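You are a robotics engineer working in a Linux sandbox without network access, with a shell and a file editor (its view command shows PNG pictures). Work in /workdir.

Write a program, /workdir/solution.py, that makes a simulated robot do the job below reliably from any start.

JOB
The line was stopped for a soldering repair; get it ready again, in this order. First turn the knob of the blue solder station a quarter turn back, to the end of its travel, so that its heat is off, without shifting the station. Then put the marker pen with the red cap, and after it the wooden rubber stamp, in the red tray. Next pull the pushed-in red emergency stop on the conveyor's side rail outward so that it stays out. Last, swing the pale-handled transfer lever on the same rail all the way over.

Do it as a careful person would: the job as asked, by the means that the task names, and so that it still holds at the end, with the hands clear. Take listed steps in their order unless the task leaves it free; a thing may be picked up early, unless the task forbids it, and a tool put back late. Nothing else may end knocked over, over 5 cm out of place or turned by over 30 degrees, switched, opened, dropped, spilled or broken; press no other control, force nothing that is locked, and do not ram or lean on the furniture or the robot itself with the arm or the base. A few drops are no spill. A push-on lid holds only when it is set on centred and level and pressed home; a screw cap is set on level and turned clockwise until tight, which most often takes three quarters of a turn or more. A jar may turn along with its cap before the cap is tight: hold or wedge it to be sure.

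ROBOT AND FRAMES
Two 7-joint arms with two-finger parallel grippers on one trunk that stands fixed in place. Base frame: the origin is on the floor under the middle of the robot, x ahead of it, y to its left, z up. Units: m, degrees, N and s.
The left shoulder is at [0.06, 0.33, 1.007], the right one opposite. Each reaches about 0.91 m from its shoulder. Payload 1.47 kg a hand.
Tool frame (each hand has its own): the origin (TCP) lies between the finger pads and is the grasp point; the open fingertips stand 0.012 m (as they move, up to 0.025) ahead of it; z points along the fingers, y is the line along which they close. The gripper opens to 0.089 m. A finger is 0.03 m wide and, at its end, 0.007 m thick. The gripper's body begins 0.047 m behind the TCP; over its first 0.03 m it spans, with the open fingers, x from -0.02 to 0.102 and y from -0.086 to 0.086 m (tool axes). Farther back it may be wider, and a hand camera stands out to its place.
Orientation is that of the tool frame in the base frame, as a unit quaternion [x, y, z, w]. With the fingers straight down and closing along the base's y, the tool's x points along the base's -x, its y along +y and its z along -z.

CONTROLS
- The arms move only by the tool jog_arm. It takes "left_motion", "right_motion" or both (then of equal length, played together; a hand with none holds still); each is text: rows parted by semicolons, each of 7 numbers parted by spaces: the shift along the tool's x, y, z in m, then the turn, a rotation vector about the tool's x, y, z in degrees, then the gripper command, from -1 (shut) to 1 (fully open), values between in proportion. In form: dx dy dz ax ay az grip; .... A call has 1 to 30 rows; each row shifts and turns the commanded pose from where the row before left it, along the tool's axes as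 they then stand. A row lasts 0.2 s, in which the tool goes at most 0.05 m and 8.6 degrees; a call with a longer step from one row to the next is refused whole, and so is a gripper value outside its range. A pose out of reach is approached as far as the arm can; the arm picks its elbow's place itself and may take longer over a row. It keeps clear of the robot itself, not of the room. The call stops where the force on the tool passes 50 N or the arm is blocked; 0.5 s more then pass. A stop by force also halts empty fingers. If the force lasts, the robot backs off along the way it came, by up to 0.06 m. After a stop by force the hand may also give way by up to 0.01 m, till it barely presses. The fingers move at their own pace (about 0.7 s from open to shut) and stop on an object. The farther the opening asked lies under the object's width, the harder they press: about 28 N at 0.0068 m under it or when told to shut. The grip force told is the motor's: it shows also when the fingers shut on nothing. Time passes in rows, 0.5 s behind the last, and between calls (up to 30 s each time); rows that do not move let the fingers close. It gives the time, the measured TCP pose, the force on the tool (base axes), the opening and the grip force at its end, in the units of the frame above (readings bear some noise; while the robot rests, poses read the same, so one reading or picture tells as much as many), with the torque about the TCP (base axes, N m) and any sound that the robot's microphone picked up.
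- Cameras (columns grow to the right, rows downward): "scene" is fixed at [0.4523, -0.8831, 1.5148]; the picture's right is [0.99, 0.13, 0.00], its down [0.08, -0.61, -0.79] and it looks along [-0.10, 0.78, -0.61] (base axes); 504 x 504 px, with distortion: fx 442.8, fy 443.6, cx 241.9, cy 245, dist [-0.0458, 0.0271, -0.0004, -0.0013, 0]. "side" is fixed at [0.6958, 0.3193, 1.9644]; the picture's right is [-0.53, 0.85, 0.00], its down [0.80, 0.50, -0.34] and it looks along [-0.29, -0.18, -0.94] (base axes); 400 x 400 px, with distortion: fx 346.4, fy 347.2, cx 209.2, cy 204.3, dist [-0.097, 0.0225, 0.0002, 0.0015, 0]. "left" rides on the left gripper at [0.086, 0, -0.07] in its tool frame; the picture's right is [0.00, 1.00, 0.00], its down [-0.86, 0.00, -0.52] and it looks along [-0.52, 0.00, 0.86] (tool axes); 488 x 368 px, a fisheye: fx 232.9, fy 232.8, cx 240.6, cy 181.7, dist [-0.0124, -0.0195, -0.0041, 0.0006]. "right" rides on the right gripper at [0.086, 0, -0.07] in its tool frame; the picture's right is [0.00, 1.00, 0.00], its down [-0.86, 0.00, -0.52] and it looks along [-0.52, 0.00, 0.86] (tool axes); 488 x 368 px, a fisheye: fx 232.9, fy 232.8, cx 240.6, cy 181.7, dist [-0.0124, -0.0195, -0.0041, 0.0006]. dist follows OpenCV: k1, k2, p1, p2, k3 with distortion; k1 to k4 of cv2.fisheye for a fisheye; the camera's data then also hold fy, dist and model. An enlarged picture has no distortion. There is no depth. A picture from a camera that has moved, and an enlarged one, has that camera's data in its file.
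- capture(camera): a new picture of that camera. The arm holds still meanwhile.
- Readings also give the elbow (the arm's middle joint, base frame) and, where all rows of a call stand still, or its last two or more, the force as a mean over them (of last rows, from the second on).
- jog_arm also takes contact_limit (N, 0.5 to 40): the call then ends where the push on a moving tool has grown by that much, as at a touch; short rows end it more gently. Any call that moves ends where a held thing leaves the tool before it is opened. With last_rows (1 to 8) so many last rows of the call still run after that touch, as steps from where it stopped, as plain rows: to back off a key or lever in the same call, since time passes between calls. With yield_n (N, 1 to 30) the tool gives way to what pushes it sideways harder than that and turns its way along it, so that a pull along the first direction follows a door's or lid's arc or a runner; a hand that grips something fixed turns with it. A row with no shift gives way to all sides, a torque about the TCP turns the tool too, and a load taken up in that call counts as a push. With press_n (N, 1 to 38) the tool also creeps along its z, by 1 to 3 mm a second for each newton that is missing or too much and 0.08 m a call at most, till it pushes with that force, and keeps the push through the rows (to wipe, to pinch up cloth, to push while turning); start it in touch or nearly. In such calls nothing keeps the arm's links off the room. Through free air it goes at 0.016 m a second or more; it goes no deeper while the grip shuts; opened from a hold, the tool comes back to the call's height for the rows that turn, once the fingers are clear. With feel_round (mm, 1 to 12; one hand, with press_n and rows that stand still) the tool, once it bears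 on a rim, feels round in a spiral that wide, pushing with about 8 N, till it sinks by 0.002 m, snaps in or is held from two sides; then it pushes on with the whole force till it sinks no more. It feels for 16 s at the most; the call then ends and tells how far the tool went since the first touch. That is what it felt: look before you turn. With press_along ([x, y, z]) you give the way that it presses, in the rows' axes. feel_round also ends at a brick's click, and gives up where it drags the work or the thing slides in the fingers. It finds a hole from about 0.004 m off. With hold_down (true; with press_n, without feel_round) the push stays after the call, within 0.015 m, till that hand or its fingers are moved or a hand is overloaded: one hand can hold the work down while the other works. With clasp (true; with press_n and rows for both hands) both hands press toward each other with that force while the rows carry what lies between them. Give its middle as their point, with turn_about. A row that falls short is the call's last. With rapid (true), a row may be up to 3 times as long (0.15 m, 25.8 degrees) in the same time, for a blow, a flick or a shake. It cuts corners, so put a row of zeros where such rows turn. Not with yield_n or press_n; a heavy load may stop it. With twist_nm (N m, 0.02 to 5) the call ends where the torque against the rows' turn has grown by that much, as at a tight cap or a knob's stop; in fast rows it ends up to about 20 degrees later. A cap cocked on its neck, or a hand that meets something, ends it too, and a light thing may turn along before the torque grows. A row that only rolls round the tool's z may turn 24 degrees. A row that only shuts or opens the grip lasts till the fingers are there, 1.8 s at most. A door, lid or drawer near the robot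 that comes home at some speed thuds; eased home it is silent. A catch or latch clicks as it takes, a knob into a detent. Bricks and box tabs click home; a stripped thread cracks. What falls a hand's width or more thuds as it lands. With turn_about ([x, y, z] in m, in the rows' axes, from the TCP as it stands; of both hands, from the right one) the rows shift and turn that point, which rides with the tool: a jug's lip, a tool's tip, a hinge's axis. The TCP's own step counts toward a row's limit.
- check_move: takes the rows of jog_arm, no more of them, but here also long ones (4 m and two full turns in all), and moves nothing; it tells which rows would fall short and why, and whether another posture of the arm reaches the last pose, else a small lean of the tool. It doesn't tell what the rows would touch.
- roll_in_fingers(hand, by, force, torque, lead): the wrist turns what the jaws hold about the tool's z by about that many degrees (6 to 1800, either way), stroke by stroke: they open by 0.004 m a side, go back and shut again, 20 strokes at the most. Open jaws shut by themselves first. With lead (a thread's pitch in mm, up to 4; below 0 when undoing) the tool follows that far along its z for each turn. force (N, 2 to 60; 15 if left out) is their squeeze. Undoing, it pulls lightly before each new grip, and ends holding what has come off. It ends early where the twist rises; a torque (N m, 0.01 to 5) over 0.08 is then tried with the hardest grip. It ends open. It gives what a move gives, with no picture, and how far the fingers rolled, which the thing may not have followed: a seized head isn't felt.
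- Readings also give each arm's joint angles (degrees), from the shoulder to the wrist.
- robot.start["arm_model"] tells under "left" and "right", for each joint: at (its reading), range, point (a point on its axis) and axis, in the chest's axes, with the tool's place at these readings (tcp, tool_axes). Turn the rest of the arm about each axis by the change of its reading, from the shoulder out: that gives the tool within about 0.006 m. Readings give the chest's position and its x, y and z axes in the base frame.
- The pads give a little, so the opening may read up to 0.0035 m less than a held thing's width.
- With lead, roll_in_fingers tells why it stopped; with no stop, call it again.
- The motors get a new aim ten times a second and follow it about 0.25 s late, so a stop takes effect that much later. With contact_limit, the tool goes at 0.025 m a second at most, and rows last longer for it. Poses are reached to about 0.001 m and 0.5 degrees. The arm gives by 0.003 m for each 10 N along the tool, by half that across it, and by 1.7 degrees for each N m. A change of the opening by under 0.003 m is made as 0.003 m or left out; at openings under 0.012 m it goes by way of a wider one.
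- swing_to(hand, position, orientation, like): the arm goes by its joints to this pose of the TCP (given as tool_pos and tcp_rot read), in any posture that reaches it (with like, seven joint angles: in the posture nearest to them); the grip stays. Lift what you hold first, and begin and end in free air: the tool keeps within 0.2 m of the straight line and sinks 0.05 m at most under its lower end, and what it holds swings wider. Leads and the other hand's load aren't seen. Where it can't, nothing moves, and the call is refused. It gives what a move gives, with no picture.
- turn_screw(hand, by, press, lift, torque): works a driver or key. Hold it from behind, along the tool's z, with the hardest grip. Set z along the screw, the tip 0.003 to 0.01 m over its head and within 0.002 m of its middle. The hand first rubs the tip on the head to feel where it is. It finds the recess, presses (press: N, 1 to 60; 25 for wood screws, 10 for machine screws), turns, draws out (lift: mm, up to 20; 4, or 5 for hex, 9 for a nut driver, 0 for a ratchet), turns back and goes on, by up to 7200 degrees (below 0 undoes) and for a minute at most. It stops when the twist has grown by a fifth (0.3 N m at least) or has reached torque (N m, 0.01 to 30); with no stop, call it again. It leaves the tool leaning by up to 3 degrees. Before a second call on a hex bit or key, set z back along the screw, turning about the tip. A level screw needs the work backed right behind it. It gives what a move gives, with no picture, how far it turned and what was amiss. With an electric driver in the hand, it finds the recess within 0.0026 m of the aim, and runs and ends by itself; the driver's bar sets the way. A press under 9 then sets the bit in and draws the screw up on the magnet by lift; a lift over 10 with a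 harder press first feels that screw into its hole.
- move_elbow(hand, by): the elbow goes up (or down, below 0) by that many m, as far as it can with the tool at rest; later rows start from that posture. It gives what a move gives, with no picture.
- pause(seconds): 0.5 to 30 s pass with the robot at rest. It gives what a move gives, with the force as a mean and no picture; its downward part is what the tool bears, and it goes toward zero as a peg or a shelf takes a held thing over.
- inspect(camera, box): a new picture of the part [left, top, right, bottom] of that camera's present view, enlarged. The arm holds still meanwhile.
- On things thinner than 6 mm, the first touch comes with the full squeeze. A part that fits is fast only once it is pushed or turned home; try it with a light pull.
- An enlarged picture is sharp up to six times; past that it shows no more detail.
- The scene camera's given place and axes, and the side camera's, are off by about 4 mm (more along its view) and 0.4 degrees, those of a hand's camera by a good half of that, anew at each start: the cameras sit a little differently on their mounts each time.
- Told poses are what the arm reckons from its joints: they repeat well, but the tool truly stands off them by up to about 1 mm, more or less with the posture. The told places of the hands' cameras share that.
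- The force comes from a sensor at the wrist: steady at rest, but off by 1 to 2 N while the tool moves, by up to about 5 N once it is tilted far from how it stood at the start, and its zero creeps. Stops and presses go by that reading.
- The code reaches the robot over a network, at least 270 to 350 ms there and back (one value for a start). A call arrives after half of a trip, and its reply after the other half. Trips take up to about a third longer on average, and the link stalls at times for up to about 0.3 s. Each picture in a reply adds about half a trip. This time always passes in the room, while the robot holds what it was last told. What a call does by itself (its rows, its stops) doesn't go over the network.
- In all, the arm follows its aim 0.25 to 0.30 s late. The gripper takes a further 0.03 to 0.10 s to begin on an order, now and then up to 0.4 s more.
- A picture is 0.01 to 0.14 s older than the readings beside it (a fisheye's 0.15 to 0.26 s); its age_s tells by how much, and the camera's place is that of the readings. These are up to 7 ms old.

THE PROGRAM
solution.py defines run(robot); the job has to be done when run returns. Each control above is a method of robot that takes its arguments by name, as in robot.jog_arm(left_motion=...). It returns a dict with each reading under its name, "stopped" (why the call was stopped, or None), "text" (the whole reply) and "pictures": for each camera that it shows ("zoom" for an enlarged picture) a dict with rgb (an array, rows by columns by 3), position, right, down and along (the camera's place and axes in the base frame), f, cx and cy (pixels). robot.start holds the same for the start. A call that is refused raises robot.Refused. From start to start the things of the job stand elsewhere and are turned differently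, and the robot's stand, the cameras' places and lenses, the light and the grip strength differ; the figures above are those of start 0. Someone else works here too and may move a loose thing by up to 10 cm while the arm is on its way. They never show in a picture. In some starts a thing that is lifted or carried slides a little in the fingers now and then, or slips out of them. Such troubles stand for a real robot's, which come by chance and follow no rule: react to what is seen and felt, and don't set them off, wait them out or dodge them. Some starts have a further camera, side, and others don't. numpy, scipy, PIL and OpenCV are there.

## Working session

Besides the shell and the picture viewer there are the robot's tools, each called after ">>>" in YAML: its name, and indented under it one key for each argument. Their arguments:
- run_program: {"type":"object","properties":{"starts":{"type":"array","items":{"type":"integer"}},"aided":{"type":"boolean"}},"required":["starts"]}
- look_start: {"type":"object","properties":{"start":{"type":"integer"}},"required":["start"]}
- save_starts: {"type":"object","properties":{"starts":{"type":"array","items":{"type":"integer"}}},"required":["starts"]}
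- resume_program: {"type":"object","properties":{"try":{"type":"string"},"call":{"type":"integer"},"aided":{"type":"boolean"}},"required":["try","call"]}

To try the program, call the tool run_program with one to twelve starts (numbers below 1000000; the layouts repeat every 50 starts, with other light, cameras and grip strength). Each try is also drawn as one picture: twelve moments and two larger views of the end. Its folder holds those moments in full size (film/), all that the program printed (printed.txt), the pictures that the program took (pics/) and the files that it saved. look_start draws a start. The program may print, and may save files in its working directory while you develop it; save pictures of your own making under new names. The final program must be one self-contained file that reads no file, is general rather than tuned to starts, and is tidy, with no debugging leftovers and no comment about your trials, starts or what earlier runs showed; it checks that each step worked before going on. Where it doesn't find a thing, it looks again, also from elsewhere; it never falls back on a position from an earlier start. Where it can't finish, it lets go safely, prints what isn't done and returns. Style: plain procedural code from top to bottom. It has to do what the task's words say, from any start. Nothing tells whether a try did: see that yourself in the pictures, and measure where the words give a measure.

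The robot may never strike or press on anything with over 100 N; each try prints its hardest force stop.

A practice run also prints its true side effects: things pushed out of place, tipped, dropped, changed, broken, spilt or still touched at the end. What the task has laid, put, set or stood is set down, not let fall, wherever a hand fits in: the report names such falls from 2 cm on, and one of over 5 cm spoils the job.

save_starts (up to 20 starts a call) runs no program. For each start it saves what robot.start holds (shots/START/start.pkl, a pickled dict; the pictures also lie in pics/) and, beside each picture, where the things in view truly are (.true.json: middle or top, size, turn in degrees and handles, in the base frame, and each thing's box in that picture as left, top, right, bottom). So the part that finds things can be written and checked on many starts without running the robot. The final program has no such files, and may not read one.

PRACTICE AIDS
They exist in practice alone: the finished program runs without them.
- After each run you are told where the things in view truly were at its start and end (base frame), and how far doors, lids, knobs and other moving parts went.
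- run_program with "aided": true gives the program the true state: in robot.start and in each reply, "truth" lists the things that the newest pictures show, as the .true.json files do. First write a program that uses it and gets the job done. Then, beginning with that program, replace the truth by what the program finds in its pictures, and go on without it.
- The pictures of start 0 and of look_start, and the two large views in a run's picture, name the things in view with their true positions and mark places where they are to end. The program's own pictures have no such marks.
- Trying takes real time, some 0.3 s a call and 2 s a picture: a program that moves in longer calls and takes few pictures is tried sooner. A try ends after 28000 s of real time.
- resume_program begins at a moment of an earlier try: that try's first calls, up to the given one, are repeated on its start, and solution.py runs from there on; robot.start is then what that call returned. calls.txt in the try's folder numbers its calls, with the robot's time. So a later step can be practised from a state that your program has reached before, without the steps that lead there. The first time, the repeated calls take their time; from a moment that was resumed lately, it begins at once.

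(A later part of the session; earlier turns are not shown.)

>>> run_program:
  starts: [4,6,0]
  aided: true

```text
start 4: the program ran to its end; ended at 168 s after 81 calls; force stops 0; side effects: none; picture: runs/007_start4/film.png
truly, at the start (base frame, m): solder station heat knob middle [0.38, 0.578, 0.793], turned to 90.0 degrees (shut 0.0, open 270.0); marker pen middle [0.364, 0.096, 0.774], turned 153.0 degrees; red reject tray top [0.679, 0.22, 0.769], turned -29.0 degrees; rubber stamp middle [0.574, 0.063, 0.803], turned -104.0 degrees; emergency stop middle [0.25, -0.38, 0.774], slid to 0.012 (shut 0.0, open 0.012); transfer lever middle [0.238, -0.16, 0.822], turned to 0.0 degrees (shut 0.0, open 50.0); red reject tray middle [0.679, 0.22, 0.79], turned -29.0 degrees; solder station middle [0.462, 0.53, 0.833], turned -90.0 degrees
truly, at the end (base frame, m): solder station heat knob middle [0.38, 0.577, 0.793], turned to 0.0 degrees (shut 0.0, open 270.0); marker pen middle [0.685, 0.23, 0.778], turned 171.0 degrees; red reject tray top [0.679, 0.22, 0.769], turned -29.0 degrees; rubber stamp middle [0.712, 0.174, 0.807], turned -29.0 degrees; emergency stop middle [0.25, -0.38, 0.786], slid to 0.0 (shut 0.0, open 0.012); transfer lever middle [0.238, -0.067, 0.779], turned to 49.7 degrees (shut 0.0, open 50.0); solder station middle [0.462, 0.53, 0.833], turned -90.0 degrees; red reject tray middle [0.679, 0.22, 0.79], turned -29.0 degrees
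truly, parts that move: solder station heat knob turns from 0 (shut) to 270 (open) degrees: 90 at the start, -0 to 90.1 on the way, 0 at the end; emergency stop slides from 0 (shut) to 12 (open) mm: 12 at the start, -0 to 12 on the way, 0 at the end; transfer lever turns from 0 (shut) to 50 (open) degrees: 0 at the start, 0 to 49.8 on the way, 49.7 at the end; fan impeller turns from 0 (shut) to 360 (open) degrees: -0 at the start, -0 to -0 on the way, -0 at the end
re<swing_lever p[0.231, -0.1242, 0.9581] F[0.1, 0.0, -0.2] w0.0584 J[-11, -64, 45, 150, 40, 86, 102]
 65 capture look<measure<swing_lever
       confirm lever None like 0.20
 66 t137.6 r jog_a r1 reach<withdraw<swing p[0.2309, -0.1247, 0.9658] F[0.0, 0.1, -0.2] w0.0584 J[-11, -64, 44, 149, 39, 87, 102]
 67 t140.7 r swing r1 swing<measure<swing_lever p[0.4202, -0.3304, 1.0258] F[-0.2, 0.3, 0.0] w0.0584 J[-1, -23, 1, 130, 0, 73, 0]
 68 capture look<find<measure
       spot emergency stop [ 0.2404 -0.3832  0.7858] yaw 88.5 err [-9.6 -3.2] like 1.00
       spot lever None
 69 t143.4 r swing r1 swing<find<measure p[0.3301, -0.5191, 1.0257] F[0.0, 0.1, 0.0] w0.0584 J[-36, -29, 0, 134, 1, 75, 55]
 70 capture look<find<measure
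       spot emergency stop [ 0.2471 -0.373   0.7858] yaw 88.5 err [-2.9  7. ] like 0.99
       spot lever [ 0.2404 -0.1741  0.7008] yaw 2.0 err [  2.4 -14.1] like 0.77
 71 t147.8 r jog_a r14 reach<measure<swing_lever p[0.2404, -0.1738, 0.9584] F[0.1, -0.1, -0.1] w0.0584 J[-11, -66, 39, 155, 35, 86, 96]
 72 capture look<measure<swing_lever
       confirm lever [ 0.2382 -0.1638  0.7023] yaw 5.8 err [ 0.2 -3.8] like 0.79
 73 t149.7 r jog_a r2 reach<swing_lever p[0.2379, -0.164, 0.9149] F[-0.2, 0.2, -0.1] w0.0584 J[-9, -64, 45, 160, 41, 79, 97]
 74 t153.0 r jog_a r12 swing_lever p[0.2384, -0.1643, 0.8704] F[0.0, 0.3, 0.2] w0.0584 J[-8, -62, 52, 165, 47, 71, 96]
 75 t154.8 r jog_a r2 set_fingers<swing_lever p[0.2377, -0.1642, 0.8706] F[-3.9, 0.6, 0.0] w0.0292 J[-8, -61, 52, 164, 47, 72, 96]
 76 t159.7 r jog_a r19 swing_lever p[0.2376, -0.0324, 0.8117] F[-10.2, 3.4, 4.9] w0.0296 J[-44, -52, 104, 122, 30, 80, 128] heard: click TRUTH lever=[[0.238, -0.067, 0.779], 49.8]
 77 t162.0 r jog_a r2 set_fingers<swing_lever p[0.2376, -0.0324, 0.812] F[0.2, 0.2, 0.4] w0.0588 J[-44, -52, 104, 122, 30, 80, 128] TRUTH lever=[[0.238, -0.067, 0.779], 49.7]
       settle NOT ARRIVED by [-3.932   2.7015  1.6867] [ 0.  -0.1  0.3]
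 78 t164.1 r jog_a r6 reach<withdraw<swing_lever p[0.2434, 0.0514, 0.9343] F[0.1, 0.3, 0.5] w0.0588 J[-53, -50, 101, 96, 24, 101, 131]
       settle NOT ARRIVED by [ 4.2256 -2.8009 -1.525 ] [0. 0. 0.]
 79 t165.3 r jog_a r1 reach<withdraw<swing_lever p[0.2389, 0.054, 0.935] F[0.4, 0.3, 0.4] w0.0588 J[-52, -50, 101, 95, 24, 102, 132]
 80 capture look<swing_lever
       lever_angle 51
 81 t167.4 r jog_a r3 reach<withdraw<swing_lever p[0.2398, 0.0892, 0.9859] F[0.1, 0.1, 0.2] w0.0588 J[-61, -50, 104, 79, 24, 112, 134]
Done: swing the lever over

start 6: the program ran to its end; ended at 154 s after 74 calls; force stops 0; side effects: none; picture: runs/007_start6/film.png
truly, at the start (base frame, m): solder station heat knob middle [0.381, 0.478, 0.793], turned to 90.0 degrees (shut 0.0, open 270.0); marker pen middle [0.398, 0.263, 0.774], turned 179.0 degrees; red reject tray top [0.805, 0.14, 0.769], turned -162.0 degrees; rubber stamp middle [0.697, -0.021, 0.803], turned -54.0 degrees; emergency stop middle [0.25, -0.48, 0.774], slid to 0.012 (shut 0.0, open 0.012); transfer lever middle [0.238, -0.26, 0.822], turned to 0.0 degrees (shut 0.0, open 50.0); solder station middle [0.462, 0.43, 0.833], turned -90.0 degrees
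truly, at the end (base frame, m): solder station heat knob middle [0.38, 0.477, 0.793], turned to 0.0 degrees (shut 0.0, open 270.0); marker pen middle [0.793, 0.138, 0.778], turned 159.0 degrees; red reject tray top [0.805, 0.139, 0.769], turned -161.0 degrees; rubber stamp middle [0.848, 0.167, 0.807], turned -41.0 degrees; emergency stop middle [0.25, -0.48, 0.786], slid to 0.0 (shut 0.0, open 0.012); transfer lever middle [0.238, -0.167, 0.779], turned to 49.8 degrees (shut 0.0, open 50.0); solder station middle [0.462, 0.43, 0.833], turned -90.0 degrees; small axial fan middle [0.52, 0.82, 0.843], turned 110.0 degrees; fan impeller middle [0.52, 0.82, 0.811], turned to -0.0 degrees (shut 0.0, open 360.0)
truly, parts that move: solder station heat knob turns from 0 (shut) to 270 (open) degrees: 90 at the start, -0 to 90.2 on the way, 0 at the end; emergency stop slides from 0 (shut) to 12 (open) mm: 12 at the start, -0 to 12 on the way, 0 at the end; transfer lever turns from 0 (shut) to 50 (open) degrees: 0 at the start, 0 to 49.8 on the way, 49.8 at the end; fan impeller turns from 0 (shut) to 360 (open) degrees: -0 at the start, -0 to -0 on the way, -0 at the end
op=[[0.25, -0.48, 0.786], -0.0]
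 58 t125.6 r jog_a r2 set_fingers<pull_stop p[0.2503, -0.479, 0.8084] F[-0.1, 0.9, 0.2] w0.0745 J[-34, -12, -17, 158, 15, 54, 29]
       settle NOT ARRIVED by [-1.2041  0.1037 -2.8769] [-0.1  0.2  0. ]
 59 t127.0 r jog_a r2 reach<pull_stop p[0.2522, -0.504, 0.8537] F[0.0, 0.9, 0.0] w0.0745 J[-36, -15, -18, 152, 12, 63, 30]
       settle NOT ARRIVED by [ 0.3209 -0.1017  3.0446] [ 0.  -0.3 -0.2]
 60 t128.1 r jog_a r1 reach<pull_stop p[0.2526, -0.5039, 0.8504] F[0.0, 0.7, 0.2] w0.0745 J[-36, -14, -18, 152, 12, 63, 30]
 61 capture look<pull_stop
       confirm emergency stop [ 0.2515 -0.4791  0.7963] yaw 90.3 err [1.5 0.9] like 0.98
Done: pull the emergency stop out
 62 t130.6 r jog_a r5 reach<withdraw<swing p[0.2524, -0.557, 0.964] F[0.1, 1.2, 0.0] w0.0583 J[-38, -16, -20, 133, 8, 84, 32]
 63 t132.1 r swing r1 swing<measure<swing_lever p[0.3301, -0.5191, 1.0252] F[-0.3, -0.1, 0.1] w0.0583 J[-36, -29, 1, 134, 0, 75, 55]
 64 capture look<find<measure
       spot emergency stop [ 0.2486 -0.4744  0.785 ] yaw 90.0 err [-1.4  5.6] like 0.96
       spot lever [ 0.2402 -0.2624  0.7   ] yaw 0.5 err [ 2.2 -2.4] like 0.76
 65 t135.8 r jog_a r11 reach<measure<swing_lever p[0.2399, -0.2626, 0.9575] F[0.0, -0.3, 0.1] w0.0583 J[-15, -70, 26, 161, 24, 87, 82]
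 66 capture look<measure<swing_lever
       confirm lever [ 0.2392 -0.2612  0.7   ] yaw 7.0 err [ 1.2 -1.2] like 0.77
 67 t137.7 r jog_a r2 reach<swing_lever p[0.2388, -0.2617, 0.9128] F[0.1, -0.3, -0.3] w0.0583 J[-13, -70, 30, 168, 28, 80, 83]
 68 t141.0 r jog_a r12 swing_lever p[0.2387, -0.2613, 0.8684] F[0.3, -0.1, 0.0] w0.0583 J[-10, -68, 36, 174, 34, 72, 83]
 69 t142.7 r jog_a r2 set_fingers<swing_lever p[0.238, -0.2614, 0.8672] F[-1.6, 0.6, -0.3] w0.0293 J[-10, -68, 36, 174, 35, 72, 83]
 70 t147.4 r jog_a r19 swing_lever p[0.238, -0.1321, 0.8074] F[-4.0, -3.5, -0.6] w0.0293 J[-32, -52, 94, 142, 31, 72, 119] heard: click TRUTH lever=[[0.238, -0.167, 0.779], 49.7]
 71 t149.5 r jog_a r2 set_fingers<swing_lever p[0.238, -0.132, 0.8073] F[-0.2, -1.8, -0.7] w0.0587 J[-32, -52, 94, 142, 32, 72, 119] TRUTH lever=[[0.238, -0.167, 0.779], 49.8]
 72 t151.6 r jog_a r6 reach<withdraw<swing_lever p[0.239, -0.0435, 0.9349] F[-0.8, -1.2, -1.1] w0.0587 J[-34, -48, 86, 118, 20, 94, 125]
 73 capture look<swing_lever
       lever_angle 50
 74 t153.6 r jog_a r3 reach<withdraw<swing_lever p[0.2394, -0.0089, 0.9849] F[-0.3, -1.7, -0.8] w0.0587 J[-40, -46, 87, 106, 19, 102, 126]
Done: swing the lever over

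start 0: the program ran to its end; ended at 215 s after 104 calls; force stops 0; side effects: none; picture: runs/007_start0/film.png
truly, at the start (base frame, m): solder station heat knob middle [0.48, 0.528, 0.793], turned to 90.0 degrees (shut 0.0, open 270.0); marker pen middle [0.534, 0.295, 0.774], turned 163.0 degrees; red reject tray top [0.807, 0.266, 0.769], turned 82.0 degrees; rubber stamp middle [0.484, 0.13, 0.803], turned 78.0 degrees; emergency stop middle [0.35, -0.43, 0.774], slid to 0.012 (shut 0.0, open 0.012); transfer lever middle [0.338, -0.21, 0.822], turned to 0.0 degrees (shut 0.0, open 50.0); solder station middle [0.562, 0.48, 0.833], turned -90.0 degrees
truly, at the end (base frame, m): solder station heat knob middle [0.48, 0.527, 0.793], turned to 0.0 degrees (shut 0.0, open 270.0); marker pen middle [0.81, 0.286, 0.778], turned -138.0 degrees; red reject tray top [0.807, 0.266, 0.769], turned 82.0 degrees; rubber stamp middle [0.813, 0.221, 0.807], turned 20.0 degrees; emergency stop middle [0.35, -0.43, 0.786], slid to 0.0 (shut 0.0, open 0.012); transfer lever middle [0.338, -0.117, 0.779], turned to 49.7 degrees (shut 0.0, open 50.0); solder station middle [0.562, 0.48, 0.833], turned -90.0 degrees; red reject tray middle [0.807, 0.266, 0.79], turned 82.0 degrees; small axial fan middle [0.62, 0.87, 0.843], turned 110.0 degrees
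truly, parts that move: solder station heat knob turns from 0 (shut) to 270 (open) degrees: 90 at the start, -0 to 90 on the way, 0 at the end; emergency stop slides from 0 (shut) to 12 (open) mm: 12 at the start, -0 to 12 on the way, 0 at the end; transfer lever turns from 0 (shut) to 50 (open) degrees: 0 at the start, 0 to 49.7 on the way, 49.7 at the end; fan impeller turns from 0 (shut) to 360 (open) degrees: -0 at the start, -0 to -0 on the way, -0 at the end
ick TRUTH stop=[[0.35, -0.43, 0.786], -0.0]
 88 t187.6 r jog_a r2 set_fingers<pull_stop p[0.3503, -0.4283, 0.807] F[-0.5, 0.0, 0.5] w0.0755 J[-26, -3, -5, 150, 28, 50, 38]
       settle NOT ARRIVED by [-1.5497  0.4787 -3.0519] [-0.   0.3  0. ]
 89 t189.0 r jog_a r2 reach<pull_stop p[0.3547, -0.4564, 0.8517] F[-0.2, 0.0, 0.5] w0.0755 J[-28, -7, -7, 145, 23, 59, 39]
       settle NOT ARRIVED by [ 0.9415 -0.9527  2.7696] [ 0.1 -0.4  0. ]
 90 t190.0 r jog_a r1 reach<pull_stop p[0.354, -0.4543, 0.8491] F[-0.2, 0.1, 0.4] w0.0755 J[-28, -6, -7, 145, 23, 59, 40]
 91 capture look<pull_stop
       confirm emergency stop [ 0.3518 -0.4288  0.7958] yaw 90.1 err [1.8 1.2] like 0.98
Done: pull the emergency stop out
 92 t192.4 r jog_a r5 reach<withdraw<swing p[0.3548, -0.5087, 0.964] F[-0.4, 0.0, 0.8] w0.0585 J[-32, -11, -11, 128, 16, 80, 42]
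 93 t193.9 r swing r1 swing<measure<swing_lever p[0.33, -0.5195, 1.0233] F[0.4, -0.1, 0.4] w0.0585 J[-36, -29, 1, 135, 0, 74, 54]
 94 capture look<find<measure
       spot emergency stop [ 0.353  -0.4227  0.7833] yaw 90.0 err [3.  7.3] like 1.00
       spot lever [ 0.3411 -0.2094  0.6983] yaw 9.0 err [3.1 0.6] like 0.79
 95 t197.7 r jog_a r12 reach<measure<swing_lever p[0.341, -0.2094, 0.9563] F[0.3, -0.4, 0.2] w0.0585 J[-17, -40, 35, 147, 23, 69, 92]
 96 capture look<measure<swing_lever
       confirm lever [ 0.3407 -0.2098  0.6983] yaw 8.0 err [2.7 0.2] like 0.79
 97 t199.6 r jog_a r2 reach<swing_lever p[0.3408, -0.2094, 0.9107] F[0.2, -0.1, 0.2] w0.0585 J[-17, -36, 38, 152, 25, 60, 92]
 98 t202.9 r jog_a r12 swing_lever p[0.3409, -0.2096, 0.8663] F[0.1, -0.2, 0.1] w0.0585 J[-19, -31, 43, 157, 27, 51, 92]
 99 t204.6 r jog_a r2 set_fingers<swing_lever p[0.3384, -0.2095, 0.8663] F[-6.0, -0.7, 2.9] w0.0292 J[-18, -32, 43, 157, 28, 51, 92]
100 t209.2 r jog_a r19 swing_lever p[0.3385, -0.0816, 0.8059] F[-2.5, -1.4, -0.5] w0.0292 J[-68, -37, 118, 124, 10, 66, 131] heard: click TRUTH lever=[[0.338, -0.117, 0.779], 49.6]
101 t211.0 r jog_a r2 set_fingers<swing_lever p[0.3405, -0.0814, 0.8068] F[0.3, -0.6, -0.6] w0.0585 J[-68, -36, 117, 124, 10, 66, 131] TRUTH lever=[[0.338, -0.117, 0.779], 49.7]
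102 t213.1 r jog_a r6 reach<withdraw<swing_lever p[0.3405, 0.0085, 0.9334] F[0.0, -0.9, -1.0] w0.0585 J[-70, -36, 116, 98, 7, 91, 132]
103 capture look<swing_lever
       lever_angle 49
104 t215.1 r jog_a r3 reach<withdraw<swing_lever p[0.3406, 0.0432, 0.9829] F[0.6, -0.8, -0.9] w0.0585 J[-74, -40, 117, 83, 9, 102, 131]
Done: swing the lever over
```

```bash
cd /workdir; cut -c1-220 runs/007_start0/printed.txt | sed -n '28,160p'
```

```text
 14 t 35.1 l jog_a r2 set_fingers<turn_knob<switch_heat_off p[0.4636, 0.5221, 0.8048] F[-0.2, 3.1, -0.1] w0.0252 J[63, 40, -72, 144, 73, 15, 110] TRUTH knob=[[0.48, 0.528, 0.793], 42.7]
 15 t 38.3 l jog_a r12 turn_knob<switch_heat_off p[0.4634, 0.5321, 0.8046] F[-1.2, -2.3, 0.9] w0.0252 J[23, 30, -64, 128, 65, 63, 101] TRUTH knob=[[0.48, 0.527, 0.793], -0.0]
 16 t 39.8 l jog_a r2 set_fingers<turn_knob<switch_heat_off p[0.4632, 0.5329, 0.8047] F[0.0, -0.3, -0.2] w0.0355 J[22, 30, -64, 128, 65, 63, 101]
 17 t 41.1 l jog_a r2 reach<switch_heat_off p[0.4501, 0.5513, 0.8489] F[0.1, -0.2, -0.2] w0.0355 J[26, 25, -72, 127, 58, 66, 104] TRUTH tray=[[0.807, 0.266, 0.769], 82.0]
 18 inspect look<switch_heat_off
       fit_knob [0.487  0.5279 0.794 ] yaw 1.5 err [-2.   0.9]
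       pointer_angle -1.147784399296123
Done: turn the heat off
 19 t 43.5 l jog_a r5 reach<withdraw<swing p[0.4151, 0.6005, 0.9631] F[-0.2, -0.4, -0.3] w0.0888 J[35, 15, -91, 118, 42, 78, 112]
 20 t 47.3 l swing r1 swing<put_marker_in_tray p[0.5231, 0.2055, 1.0238] F[-0.1, 0.0, -0.3] w0.0888 J[-30, -26, 42, 137, 31, 35, -23] TRUTH tray=[[0.807, 0.266, 0.79], 82.0, 0]
 21 capture look<put_marker_in_tray
       spot solder station [0.4916 0.533  0.7633] yaw 1.0 err [2.6 6. ] like 0.96
       spot tray [0.8136 0.2706 0.7633] yaw 82.0 err [6.6 4.6] like 1.00
       spot marker [0.5352 0.2981 0.7723] yaw 163.5 err [1.2 3.1] like 0.90
       spot stamp [0.4857 0.1322 0.7633] yaw 77.5 err [1.7 2.2] like 0.84
       plan tilt 28 twist 53 at [0.8065 0.277  0.7979] in tray [0.0054 0.0079 0.0346]
 22 t 52.0 l jog_a r10 travel<pick<put_in_tray p[0.4657, 0.3192, 0.9089] F[-0.1, 0.1, -0.3] w0.0411 J[-21, -23, 25, 157, 44, 22, -51]
 23 capture look<find<pick
       spot solder station [0.4926 0.5333 0.7633] yaw 0.0 err [3.6 6.3] like 0.90
       spot tray None
       spot marker [0.5355 0.2969 0.7723] yaw 163.0 err [1.5 1.9] like 0.93
       spot stamp [0.4856 0.1291 0.7633] yaw 79.0 err [ 1.6 -0.9] like 0.92
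       plan tilt 28 twist 53 at [0.8065 0.277  0.7979] in tray [0.0054 0.0079 0.0346]
 24 t 55.4 l jog_a r6 travel<pick<put_in_tray p[0.5025, 0.3064, 0.8382] F[0.1, 0.2, -0.1] w0.0411 J[-16, 0, 26, 150, 60, 4, -66]
 25 capture look<pick<put_in_tray
       confirm marker [0.5337 0.2967 0.7723] yaw 162.8 err [-0.3  1.7] like 0.92
 26 t 59.4 l jog_a r12 pick<put_in_tray<put_marker_in_tray p[0.5227, 0.3, 0.7943] F[-0.2, 0.1, -0.6] w0.0411 J[-22, 15, 35, 140, 84, -5, -93]
 27 t 61.1 l jog_a r2 set_fingers<pick<put_in_tray p[0.5227, 0.2998, 0.7945] F[-0.1, -0.1, -0.4] w0.0166 J[-22, 15, 35, 140, 84, -5, -93] TRUTH pen=[[0.534, 0.297, 0.774], 163.0, 3]
       plan tilt 28 twist 53 at [0.8065 0.277  0.7979] in tray [0.0054 0.0079 0.0346]
 28 t 66.0 l jog_a r20 travel<deliver<put_in_tray p[0.8059, 0.2769, 0.8635] F[-0.3, -0.1, -0.3] w0.0166 J[10, 51, -2, 66, -27, 48, 67] TRUTH pen=[[0.814, 0.285, 0.843], -138.0, 3]
 29 capture look<deliver<put_in_tray
       confirm tray [0.8085 0.2715 0.7633] yaw 82.4 err [1.5 5.5] like 0.88
 30 t 70.6 l jog_a r15 lower<deliver<put_in_tray p[0.8015, 0.278, 0.8056] F[-0.4, 0.4, -0.3] w0.0166 J[10, 54, -2, 69, -30, 43, 71] TRUTH pen=[[0.809, 0.286, 0.785], -138.0, 3]
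 31 t 72.9 l jog_a r8 lower<deliver<put_in_tray p[0.8017, 0.2783, 0.7985] F[0.0, 0.5, 0.1] w0.0166 J[10, 55, -2, 69, -30, 42, 72] STOPPED stopped in row 8 (left hand): the force on the tool changed by as much as was aske
       settle NOT ARRIVED by [0.3326 0.3856 2.3741] [ 0.  -0.2 -0.1]
 32 t 74.4 l jog_a r2 set_fingers<let_go<put_in_tray p[0.8016, 0.2783, 0.7985] F[-0.1, 0.5, -0.2] w0.0296 J[10, 55, -2, 69, -30, 42, 72] TRUTH pen=[[0.81, 0.286, 0.778], -138.0, 0]
 33 t 76.3 l jog_a r5 reach<withdraw<let_go p[0.7559, 0.2368, 0.9129] F[-0.3, 0.7, 0.0] w0.0296 J[14, 38, -1, 79, -29, 50, 72]
 34 capture look<find<put_in_tray
       spot solder station [0.4853 0.5345 0.7633] yaw 1.0 err [-3.7  7.5] like 0.96
       spot tray [0.8088 0.2729 0.7633] yaw 82.5 err [1.8 6.9] like 0.94
       spot marker [0.8102 0.2898 0.7763] yaw -139.5 err [0.2 3.8] like 0.80
       spot stamp None
Done: put the marker in the tray
       plan tilt 20 twist 1 at [0.8125 0.222  0.829 ] in tray [-0.05   -0.0103  0.0657]
 35 t 81.8 l jog_a r17 travel<pick<put_in_tray p[0.456, 0.093, 0.9501] F[-0.3, 0.7, -0.2] w0.0548 J[31, -1, 9, 123, -23, 60, 101]
 36 capture look<find<pick
       spot solder station None
       spot tray None
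       spot marker None
       spot stamp [0.4842 0.1341 0.7633] yaw 80.0 err [0.2 4.1] like 0.95
       plan tilt 20 twist 1 at [0.8125 0.222  0.829 ] in tray [-0.05   -0.0103  0.0657]
 37 t 84.7 l jog_a r6 travel<pick<put_in_tray p[0.472, 0.1188, 0.8743] F[-0.3, 0.6, -0.6] w0.0548 J[28, 5, 6, 129, -28, 48, 104]
 38 capture look<pick<put_in_tray
       confirm stamp [0.4844 0.132  0.7633] yaw 80.5 err [0.4 2. ] like 0.94
 39 t 88.8 l jog_a r13 pick<put_in_tray<put_stamp_in_tray p[0.4835, 0.1302, 0.8283] F[-0.3, 0.5, -0.4] w0.0548 J[27, 11, 4, 130, -32, 41, 107]
 40 t 90.5 l jog_a r2 set_fingers<pick<put_in_tray p[0.483, 0.1301, 0.8286] F[0.0, 0.4, -0.3] w0.0314 J[27, 11, 5, 130, -32, 41, 108] TRUTH stamp=[[0.484, 0.13, 0.804], 78.0, 0]
       plan tilt 20 twist 1 at [0.8125 0.222  0.829 ] in tray [-0.05   -0.0103  0.0657]
 41 t 93.5 l jog_a r20 travel<deliver<put_in_tray p[0.5931, 0.1605, 0.8949] F[-0.1, 0.9, -0.4] w0.0000 J[19, 14, 3, 115, -26, 42, 72] STOPPED stopped in row 10 (left hand): the held thing left the tool; the commanded pos
       settle NOT ARRIVED by [-219.3719  -61.506    -0.0985] [ 0.2  0.3 39. ]
 42 t 95.3 l jog_a r2 set_fingers<let_go<put_in_tray p[0.5932, 0.1606, 0.8949] F[-0.4, 0.6, -0.2] w0.0433 J[19, 14, 3, 115, -26, 42, 72]
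 43 t 96.3 l jog_a r1 reach<withdraw<let_go p[0.5871, 0.1573, 0.9129] F[-0.6, 0.5, -0.2] w0.0437 J[20, 12, 3, 115, -25, 44, 71]
 44 capture look<find<put_in_tray
       spot solder station None
       spot tray None
       spot marker None
       spot stamp [0.5103 0.2337 0.7933] yaw -44.5 LYING err [ 34.3 -12.3] like 0.63
       plan tilt 28 twist -145 at [0.8177 0.231  0.8023] in tray [-0.0404 -0.0143  0.039 ]
 45 t103.4 l jog_a r26 travel<pick<put_in_tray p[0.519, 0.2262, 0.9079] F[-1.0, 0.5, -0.4] w0.0555 J[10, 24, 10, 95, -15, 88, -20]
 46 capture look<find<pick
       spot solder station [0.4935 0.5401 0.7633] yaw 0.0 err [ 4.5 13.1] like 0.58
       spot tray None
       spot marker None
       spot stamp [0.5101 0.2278 0.7933] yaw -50.0 LYING err [ 34.1 -18.2] like 0.56
       plan tilt 28 twist -145 at [0.8177 0.231  0.8023] in tray [-0.0404 -0.0143  0.039 ]
 47 t106.5 l jog_a r6 travel<pick<put_in_tray p[0.4937, 0.2483, 0.8378] F[-0.8, 0.8, 0.4] w0.0555 J[9, 23, 10, 109, -19, 74, -22]
 48 capture look<pick<put_in_tray
       confirm stamp None like 0.32
 49 t108.7 l jog_a r4 reach<withdraw<let_go p[0.5194, 0.2167, 0.913] F[-0.6, 0.6, -0.5] w0.0555 J[11, 24, 11, 95, -17, 88, -23]
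 50 capture look<find<put_in_tray
       spot solder station [0.4935 0.5407 0.7633] yaw 0.0 err [ 4.5 13.7] like 0.62
       spot tray None
       spot marker None
       spot stamp [0.5064 0.2249 0.7933] yaw -54.0 LYING err [ 30.4 -21.1] like 0.55
       plan tilt 28 twist -145 at [0.8177 0.231  0.8023] in tray [-0.0404 -0.0143  0.039 ]
 51 t111.0 l jog_a r3 travel<pick<put_in_tray p[0.5135, 0.2157, 0.9079] F[-1.1, 0.7, -0.1] w0.0555 J[12, 22, 12, 98, -18, 86, -25]
 52 capture look<find<pick
       spot solder station [0.4934 0.5411 0.7633] yaw 0.0 err [ 4.4 14.1] like 0.62
       spot tray None
       spot marker None
       spot stamp None
 53 t113.2 l jog_a r3 reach<withdraw<swing p[0.5305, 0.1919, 0.9623] F[-0.6, 0.6, 0.1] w0.0555 J[14, 25, 12, 85, -18, 96, -26]
 54 t115.5 l swing r1 swing<find<pick p[0.5239, 0.2061, 1.0235] F[-0.4, -0.2, -0.2] w0.0555 J[-30, -25, 42, 137, 31, 35, -22]
 55 capture look<find<pick
       spot solder station [0.4921 0.5354 0.7633] yaw 0.0 err [3.1 8.4] like 0.94
       spot tray [0.8144 0.2713 0.7633] yaw 82.0 err [7.4 5.3] like 0.96
       spot marker [0.8177 0.2922 0.7763] yaw -137.0 err [7.7 6.2] like 0.77
       spot stamp [0.5025 0.2225 0.7933] yaw -59.0 LYING err [ 26.5 -23.5] like 0.66
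       plan tilt 28 twist 34 at [0.8228 0.2293 0.8023] in tray [-0.0404 -0.0142  0.039 ]
 56 t123.0 l jog_a r29 travel<pick<put_in_tray p[0.489, 0.2453, 0.8377] F[-1.3, 0.5, -0.3] w0.0555 J[-95, -63, 98, 111, 39, 80, 106]
 57 capture look<pick<put_in_tray
       confirm stamp [0.4933 0.2195 0.7933] yaw -65.5 LYING err [ 17.3 -26.5] like 0.69
 58 t127.2 l jog_a r13 pick<put_in_tray<put_stamp_in_tray p[0.4731, 0.2647, 0.7935] F[-1.1, 0.5, -0.1] w0.0555 J[-92, -65, 102, 120, 43, 70, 100]
 59 t128.9 l jog_a r2 set_fingers<pick<put_in_tray p[0.4731, 0.2644, 0.7939] F[-1.4, 0.2, 0.8] w0.0329 J[-92, -65, 102, 120, 43, 70, 100]
       plan tilt 28 twist 34 at [0.8228 0.2293 0.8023] in tray [-0.0404 -0.0142  0.039 ]
 60 t130.9 l jog_a r23 travel<deliver<put_in_tray p[0.4856, 0.2636, 0.8681] F[-1.1, 0.3, 0.2] w0.0000 J[-90, -61, 93, 116, 36, 76, 96] STOPPED stopped in row 7 (left hand): the held thing left the tool; the commanded pos
       settle NOT ARRIVED by [-337.2265   34.2728   -0.1511] [-0.1  0.  89. ]
 61 t132.6 l jog_a r2 set_fingers<let_go<put_in_tray p[0.4855, 0.2635, 0.8682] F[-0.9, 0.5, 0.6] w0.0437 J[-90, -61, 93, 116, 36, 76, 96] TRUTH stamp=[[0.464, 0.242, 0.804], -26.0, 3]
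 62 t133.9 l jog_a r2 reach<withdraw<let_go p[0.4941, 0.2418, 0.9135] F[-1.0, 0.2, -0.1] w0.0437 J[-90, -59, 90, 110, 32, 83, 98] TRUTH stamp=[[0.465, 0.244, 0.803], -26.0, 0]
 63 capture look<find<put_in_tray
       spot solder station [0.4892 0.5341 0.7633] yaw 0.0 err [0.2 7.1] like 0.83
       spot tray [0.8083 0.2732 0.7633] yaw 82.0 err [1.3 7.2] like 0.96
       spot marker [0.8083 0.2893 0.7763] yaw -136.5 err [-1.7  3.3] like 0.76
       spot stamp [0.4634 0.2466 0.7633] yaw 154.5 err [-1.6  2.6] like 0.98
       plan tilt 20 twist 0 at [0.8116 0.2222 0.829 ] in tray [-0.05   -0.0103  0.0657]
 64 t142.0 l jog_a r30 travel<pick<put_in_tray p[0.4393, 0.2835, 0.9478] F[-0.2, 0.1, -0.5] w0.0548 J[-14, -26, 13, 149, 30, 46, -68]
 65 t143.8 l jog_a r5 travel<pick<put_in_tray p[0.4374, 0.2844, 0.9496] F[-0.1, -0.1, -0.4] w0.0548 J[-13, -24, 11, 147, 28, 50, -75]
 66 capture look<find<pick
       spot solder station [0.4924 0.5331 0.7633] yaw 0.0 err [3.4 6.1] like 0.91
       spot tray [0.8132 0.2719 0.7633] yaw 83.0 err [6.2 5.9] like 0.94
       spot marker [0.8193 0.2915 0.7763] yaw -138.0 err [9.3 5.5] like 0.81
       spot stamp [0.4673 0.2439 0.7633] yaw 153.5 err [ 2.3 -0.1] like 0.94
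       plan tilt 28 twist 1 at [0.8167 0.2211 0.8287] in tray [-0.05   -0.0097  0.0654]
 67 t146.7 l jog_a r5 travel<pick<put_in_tray p[0.4525, 0.2661, 0.8705] F[0.1, -0.2, -0.2] w0.0548 J[-5, -12, 7, 152, 49, 32, -94]
 68 capture look<pick<put_in_tray
       confirm stamp [0.4662 0.2435 0.7633] yaw 155.7 err [ 1.2 -0.5] like 0.95
 69 t150.6 l jog_a r12 pick<put_in_tray<put_stamp_in_tray p[0.4652, 0.2457, 0.8275] F[0.1, -0.2, -0.3] w0.0548 J[-1, -2, 9, 150, 61, 23, -101]
 70 t152.4 l jog_a r2 set_fingers<pick<put_in_tray p[0.465, 0.2458, 0.8276] F[-0.1, -0.4, -0.4] w0.0314 J[-1, -2, 9, 150, 61, 23, -101] TRUTH stamp=[[0.466, 0.244, 0.803], -26.0, 0]
       plan tilt 28 twist 1 at [0.8167 0.2211 0.8287] in tray [-0.05   -0.0097  0.0654]
 71 t157.5 l jog_a r21 travel<deliver<put_in_tray p[0.8166, 0.2215, 0.8946] F[0.1, -0.1, -0.6] w0.0314 J[15, 46, -9, 74, 10, 33, -4] TRUTH stamp=[[0.818, 0.22, 0.87], 21.0, 0]
 72 capture look<deliver<put_in_tray
       confirm tray [0.8083 0.2725 0.7633] yaw 82.0 err [1.3 6.5] like 0.80
 73 t162.2 l jog_a r15 lower<deliver<put_in_tray p[0.8109, 0.222, 0.8371] F[-0.1, 0.0, -0.6] w0.0314 J[14, 49, -7, 78, 11, 26, -6] TRUTH stamp=[[0.812, 0.221, 0.813], 20.0, 0]
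 74 t164.6 l jog_a r11 lower<deliver<put_in_tray p[0.8116, 0.222, 0.8319] F[0.0, -0.1, 0.4] w0.0314 J[14, 50, -7, 77, 11, 26, -6] STOPPED stopped in row 8 (left hand): the force on the tool changed by as much as was aske
```

```bash
cd /workdir && cut -c1-220 runs/007_start4/printed.txt | sed -n '30,125p'
```

```text
 16 t 40.1 l jog_a r2 set_fingers<turn_knob<switch_heat_off p[0.3634, 0.5837, 0.8077] F[-0.2, -0.2, 0.2] w0.0357 J[-61, 9, 10, 137, 34, 49, 106]
 17 t 41.4 l jog_a r2 reach<switch_heat_off p[0.3508, 0.6021, 0.8518] F[0.0, -0.3, 0.2] w0.0357 J[-62, 4, 7, 134, 30, 56, 108]
 18 inspect look<switch_heat_off
       fit_knob [0.3907 0.5766 0.7918] yaw 0.0 err [ 1.7 -0.4]
       pointer_angle -0.5698894983813689
Done: turn the heat off
 19 t 43.9 l jog_a r5 reach<withdraw<swing p[0.3181, 0.6516, 0.966] F[-0.1, -0.3, 0.2] w0.0884 J[-66, -1, 2, 120, 24, 77, 110]
 20 t 47.5 l swing r1 swing<put_marker_in_tray p[0.5234, 0.2057, 1.0254] F[-0.5, -0.1, 0.2] w0.0884 J[-29, -25, 41, 137, 30, 35, -22] TRUTH tray=[[0.679, 0.22, 0.79], -29.0, 0]
 21 capture look<put_marker_in_tray
       spot solder station None
       spot tray [0.681  0.2202 0.7658] yaw 151.0 err [2.  0.2] like 0.99
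       spot marker None
       spot stamp [0.5768 0.0629 0.7658] yaw 80.0 err [ 2.8 -0.1] like 0.88
       plan tilt 0 twist 0 at [0.6866 0.2305 0.7971] in tray [ 0.     -0.0117  0.0313]
 22 t 52.1 l jog_a r12 travel<pick<put_in_tray p[0.3633, 0.0947, 0.9232] F[-0.1, 0.2, 0.0] w0.0407 J[-23, -25, 57, 138, 25, 59, -9]
 23 capture look<find<pick
       spot solder station [0.3951 0.5876 0.7658] yaw -1.0 err [ 6.1 10.6] like 0.81
       spot tray None
       spot marker [0.3632 0.0965 0.7748] yaw 152.5 err [-0.8  0.5] like 0.90
       spot stamp None
       plan tilt 0 twist 0 at [0.6866 0.2305 0.7963] in tray [ 0.     -0.0117  0.0305]
 24 t 55.1 l jog_a r6 travel<pick<put_in_tray p[0.3635, 0.0964, 0.8428] F[-0.1, 0.0, -0.1] w0.0407 J[-33, -14, 71, 144, 19, 42, -4]
 25 capture look<pick<put_in_tray
       confirm marker [0.3643 0.0955 0.7748] yaw 152.1 err [ 0.3 -0.5] like 0.92
 26 t 59.3 l jog_a r13 pick<put_in_tray<put_marker_in_tray p[0.3643, 0.0952, 0.7927] F[0.0, 0.1, 0.5] w0.0407 J[-35, 11, 70, 146, -19, 32, 24]
 27 t 61.0 l jog_a r2 set_fingers<pick<put_in_tray p[0.3643, 0.0952, 0.7928] F[0.0, 0.0, 0.3] w0.0168 J[-35, 11, 70, 146, -19, 32, 24] TRUTH pen=[[0.364, 0.097, 0.774], 152.0, 1]
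       plan tilt 0 twist 0 at [0.6866 0.2305 0.7963] in tray [ 0.     -0.0117  0.0305]
 28 t 66.4 l jog_a r22 travel<deliver<put_in_tray p[0.687, 0.2303, 0.8626] F[-0.2, 0.0, -0.1] w0.0164 J[-22, 47, 45, 80, -34, 67, 18] TRUTH pen=[[0.686, 0.232, 0.844], 171.0, 1]
 29 capture look<deliver<put_in_tray
       confirm tray [0.68   0.2193 0.7658] yaw 151.0 err [ 1.  -0.7] like 0.90
 30 t 71.0 l jog_a r15 lower<deliver<put_in_tray p[0.685, 0.2295, 0.8045] F[-0.1, -0.1, -0.3] w0.0164 J[-21, 50, 42, 83, -36, 61, 20] TRUTH pen=[[0.685, 0.231, 0.785], 171.0, 1]
 31 t 73.3 l jog_a r8 lower<deliver<put_in_tray p[0.6854, 0.2288, 0.7979] F[-0.4, 0.2, 0.6] w0.0164 J[-21, 52, 43, 83, -38, 60, 21] STOPPED stopped in row 7 (left hand): the force on the tool changed by as much as was as
       settle NOT ARRIVED by [-0.2754 -0.7484  3.4033] [-0.1 -0.1  0.1]
 32 t 74.8 l jog_a r2 set_fingers<let_go<put_in_tray p[0.6854, 0.2288, 0.7979] F[-0.3, 0.2, 0.0] w0.0296 J[-21, 52, 43, 83, -38, 60, 21]
 33 t 76.9 l jog_a r5 reach<withdraw<let_go p[0.6852, 0.2292, 0.9158] F[0.0, 0.0, 0.1] w0.0296 J[-21, 43, 46, 76, -31, 73, 16]
 34 capture look<find<put_in_tray
       spot solder station None
       spot tray [0.6797 0.2205 0.7658] yaw 151.0 err [0.7 0.5] like 0.96
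       spot marker [0.6851 0.2296 0.7788] yaw 171.0 err [ 0.1 -0.4] like 0.92
       spot stamp [0.5756 0.0638 0.7658] yaw 70.0 err [1.6 0.8] like 0.94
Done: put the marker in the tray
       plan tilt 0 twist 74 at [0.7118 0.1752 0.8318] in tray [-0.05   0.024  0.066]
 35 t 81.3 l jog_a r11 travel<pick<put_in_tray p[0.5758, 0.0639, 0.9596] F[-0.1, 0.1, 0.1] w0.0544 J[-15, 33, 56, 89, -28, 74, 25]
 36 capture look<find<pick
       spot solder station [0.3889 0.5891 0.7658] yaw 0.0 err [-0.1 12.1] like 0.80
       spot tray [0.6805 0.2221 0.7658] yaw 151.0 err [1.5 2.1] like 0.95
       spot marker [0.6851 0.2293 0.7788] yaw 169.0 err [ 0.1 -0.7] like 0.89
       spot stamp [0.5753 0.0635 0.7658] yaw 77.0 err [1.3 0.5] like 0.96
       plan tilt 0 twist 74 at [0.7126 0.1769 0.8318] in tray [-0.05   0.024  0.066]
 37 t 84.3 l jog_a r6 travel<pick<put_in_tray p[0.5759, 0.0638, 0.8794] F[-0.3, -0.1, 0.2] w0.0544 J[-13, 37, 51, 95, -31, 64, 34]
 38 capture look<pick<put_in_tray
       confirm stamp [0.5751 0.0635 0.7658] yaw 76.5 err [1.1 0.5] like 0.93
 39 t 88.5 l jog_a r13 pick<put_in_tray<put_stamp_in_tray p[0.575, 0.0645, 0.8293] F[-0.2, 0.2, 0.3] w0.0544 J[-12, 41, 49, 98, -36, 58, 36]
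 40 t 90.2 l jog_a r2 set_fingers<pick<put_in_tray p[0.575, 0.0643, 0.8296] F[-0.2, 0.4, 0.5] w0.0315 J[-12, 41, 49, 98, -36, 58, 36] TRUTH stamp=[[0.574, 0.064, 0.804], -104.0, 0]
       plan tilt 0 twist 74 at [0.7126 0.1769 0.8318] in tray [-0.05   0.024  0.066]
 41 t 95.0 l jog_a r19 travel<deliver<put_in_tray p[0.7129, 0.1773, 0.8971] F[-0.2, 0.0, -0.3] w0.0315 J[-4, 49, 31, 62, -24, 75, 85] TRUTH stamp=[[0.713, 0.177, 0.871], -29.0, 0]
 42 capture look<deliver<put_in_tray
       confirm tray [0.6798 0.2193 0.7658] yaw 151.0 err [ 0.8 -0.7] like 0.85
 43 t 99.7 l jog_a r15 lower<deliver<put_in_tray p[0.7124, 0.1736, 0.8394] F[0.0, 0.0, -0.4] w0.0315 J[-5, 52, 31, 67, -26, 68, 87] TRUTH stamp=[[0.712, 0.173, 0.813], -29.0, 0]
 44 t102.0 l jog_a r11 lower<deliver<put_in_tray p[0.7124, 0.1745, 0.8336] F[-0.2, 0.0, 0.4] w0.0315 J[-5, 52, 31, 67, -26, 67, 87] STOPPED stopped in row 7 (left hand): the force on the tool changed by as much as was as
       settle NOT ARRIVED by [0.5166 0.4587 7.775 ] [ 0.1  0.1 -0.1]
 45 t103.5 l jog_a r2 set_fingers<let_go<put_in_tray p[0.7124, 0.1745, 0.8336] F[-0.1, 0.0, 0.2] w0.0441 J[-5, 52, 31, 67, -26, 67, 87] TRUTH stamp=[[0.712, 0.174, 0.807], -29.0, 0]
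 46 t105.1 l jog_a r4 reach<withdraw<let_go p[0.7126, 0.1737, 0.9155] F[0.1, 0.1, -0.3] w0.0441 J[-3, 49, 31, 59, -24, 78, 85]
 47 capture look<find<put_in_tray
       spot solder station None
       spot tray [0.6779 0.2208 0.7658] yaw 151.0 err [-1.1  0.8] like 0.89
       spot marker [0.6846 0.2302 0.7788] yaw 170.5 err [-0.4  0.2] like 0.93
       spot stamp [0.7122 0.174  0.7698] yaw 151.5 err [ 0.2 -0. ] like 0.92
 48 t107.4 l jog_a r2 reach<withdraw<swing p[0.7127, 0.1741, 0.9655] F[-0.2, 0.2, 0.3] w0.0441 J[-1, 49, 30, 50, -23, 86, 83]
 49 t110.3 l swing r1 swing<put_stamp_in_tray p[0.5911, 0.4723, 1.0263] F[-0.3, 0.0, 0.0] w0.0441 J[-17, 2, 2, 109, 0, 54, 0]
Done: put the stamp in the tray
 50 t111.4 r swing r1 swing<measure<pull_stop p[0.3301, -0.5193, 1.0261] F[0.1, 0.1, -0.2] w0.0888 J[-36, -29, 1, 134, 0, 75, 54]
 51 capture look<find<measure
       spot emergency stop [ 0.2498 -0.3819  0.7858] yaw 90.5 err [-0.2 -1.9] like 0.99
       spot lever [ 0.2393 -0.1625  0.7008] yaw 2.5 err [ 1.3 -2.5] like 0.90
 52 t114.8 r jog_a r9 reach<measure<pull_stop p[0.2503, -0.4073, 0.8515] F[0.0, -0.1, -0.2] w0.0748 J[-32, -31, -10, 166, 16, 63, 41]
 53 capture look<measure<pull_stop
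       confirm emergency stop [ 0.2494 -0.3806  0.7853] yaw 90.5 err [-0.6 -0.6] like 0.96
       confirm emergency stop [ 0.2494 -0.3806  0.7848] yaw 90.5 err [-0.6 -0.6] like 0.97
 54 t116.6 r jog_a r1 reach<pull_stop p[0.2483, -0.3974, 0.8329] F[0.0, 0.3, 0.0] w0.0748 J[-31, -30, -9, 168, 17, 59, 40]
 55 t119.8 r jog_a r11 pull_stop p[0.2492, -0.3809, 0.7971] F[0.4, -0.1, 0.0] w0.0748 J[-27, -24, -8, 172, 23, 49, 38]
 56 t121.5 r jog_a r2 set_fingers<pull_stop p[0.2494, -0.3805, 0.7973] F[-1.0, 1.3, 3.2] w0.0540 J[-27, -24, -8, 172, 23, 49, 38]
 57 t124.0 r jog_a r8 pull_stop p[0.2497, -0.3806, 0.8094] F[1.6, -1.8, -6.9] w0.0540 J[-28, -28, -8, 172, 21, 52, 40] heard: click TRUTH stop=[[0.25, -0.38, 0.786], -0.0]
 58 t126.0 r jog_a r2 set_fingers<pull_stop p[0.2497, -0.3806, 0.8094] F[-0.1, 0.2, -0.4] w0.0743 J[-28, -28, -8, 172, 21, 52, 40]
 59 t127.3 r jog_a r2 reach<pull_stop p[0.2489, -0.4079, 0.8515] F[-0.1, 0.3, -0.4] w0.0743 J[-32, -32, -10, 166, 15, 63, 40]
 60 capture look<pull_stop
       confirm emergency stop [ 0.2494 -0.3806  0.7968] yaw 90.5 err [-0.6 -0.6] like 0.97
Done: pull the emergency stop out
 61 t129.7 r jog_a r5 reach<withdraw<swing p[0.2502, -0.4606, 0.9658] F[-0.2, 0.5, -0.6] w0.0584 J[-36, -34, -13, 147, 10, 85, 42]
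 62 t131.1 r swing r1 swing<measure<swing_lever p[0.3305, -0.5194, 1.0259] F[0.0, 0.1, -0.1] w0.0584 J[-35, -29, 0, 134, 0, 75, 55]
 63 capture look<find<measure
       spot emergency stop [ 0.2474 -0.3736  0.7858] yaw 88.0 err [-2.6  6.4] like 0.99
       spot lever [ 0.2309 -0.1244  0.7008] yaw 4.5 err [-7.1 35.6] like 0.87
 64 t135.8 r jog_a r16 reach<measure<swing_lever p[0.231, -0.1242, 0.9581] F[0.1, 0.0, -0.2] w0.0584 J[-11, -64, 45, 150, 40, 86, 102]
 65 capture look<measure<swing_lever
       confirm lever None like 0.20
```

View /workdir/runs/007_start0/film.png

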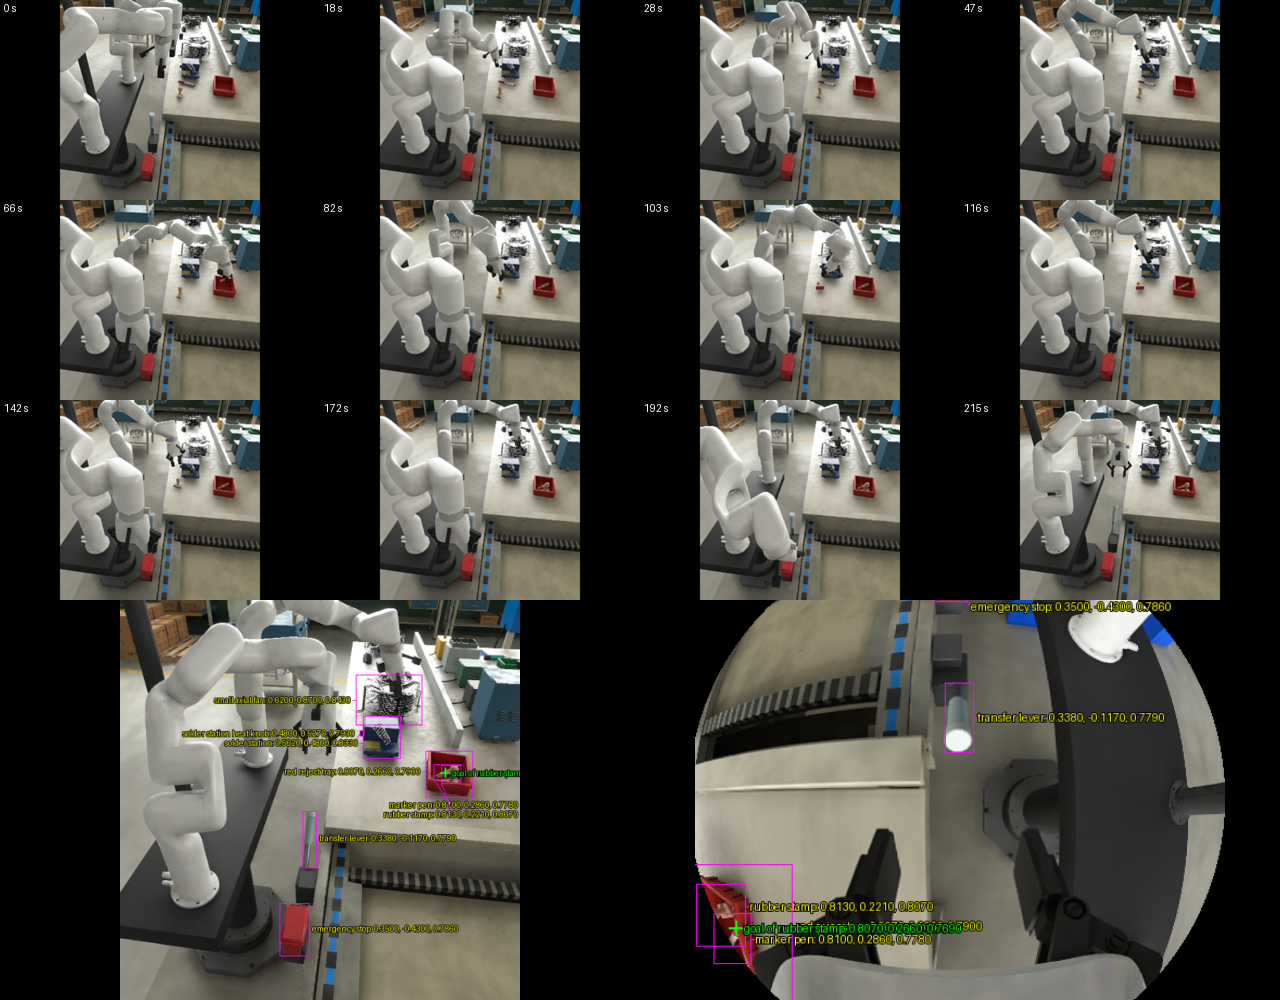

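```bash
cd /workdir && grep -n "stamp=" runs/007_start0/printed.txt | sed 's/\(^[0-9]*: *[0-9]* \).*\(stamp=\[[^a-z]*\)/\1\2/' | cut -c1-150; ls runs/007_start0/pics/*left.png | tr '\n' ' '; grep -n "held thing" runs/007_start0/printed.txt | cut -c100-600
```

```text
1: stamp=[[0.484, 0.13, 0.803], 78.0, 0] stop=[[0.35, -0.43, 0.774], 0.012] lever=[[0.338, -0.21, 0.822], 0.0] station=[[0.562, 0.48, 0.833], -90.0, 0
83: 40 stamp=[[0.484, 0.13, 0.804], 78.0, 0]
85: 41 stamp=[[0.476, 0.246, 0.781], 12.0, 90]
132: 60 stamp=[[0.465, 0.244, 0.803], -26.0, 0]
134: 61 stamp=[[0.464, 0.242, 0.804], -26.0, 3]
135: 62 stamp=[[0.465, 0.244, 0.803], -26.0, 0]
154: 70 stamp=[[0.466, 0.244, 0.803], -26.0, 0]
156: 71 stamp=[[0.818, 0.22, 0.87], 21.0, 0]
159: 73 stamp=[[0.812, 0.221, 0.813], 20.0, 0]
160: 74 stamp=[[0.813, 0.221, 0.808], 20.0, 0]
162: 75 stamp=[[0.813, 0.221, 0.807], 20.0, 0]
runs/007_start0/pics/000_left.png runs/007_start0/pics/005_left.png runs/007_start0/pics/029_left.png runs/007_start0/pics/031_left.png runs/007_start0/pics/034_left.png runs/007_start0/pics/040_left.png runs/007_start0/pics/046_left.png runs/007_start0/pics/049_left.png runs/007_start0/pics/051_left.png runs/007_start0/pics/059_left.png runs/007_start0/pics/062_left.png runs/007_start0/pics/064_left.png runs/007_start0/pics/066_left.png runs/007_start0/pics/069_left.png runs/007_start0/pics/073_left.png runs/007_start0/pics/076_left.png runs/007_start0/pics/083_left.png runs/007_start0/pics/087_left.png runs/007_start0/pics/089_left.png runs/007_start0/pics/094_left.png runs/007_start0/pics/100_left.png 0.0000 J[19, 14, 3, 115, -26, 42, 72] STOPPED stopped in row 10 (left hand): the held thing left the tool; the commanded pose is now the measured one TRUTH stamp=[[0.476, 0.246, 0.781], 12.0, 90]
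0.0000 J[-90, -61, 93, 116, 36, 76, 96] STOPPED stopped in row 7 (left hand): the held thing left the tool; the commanded pose is now the measured one TRUTH stamp=[[0.465, 0.244, 0.803], -26.0, 0]
```

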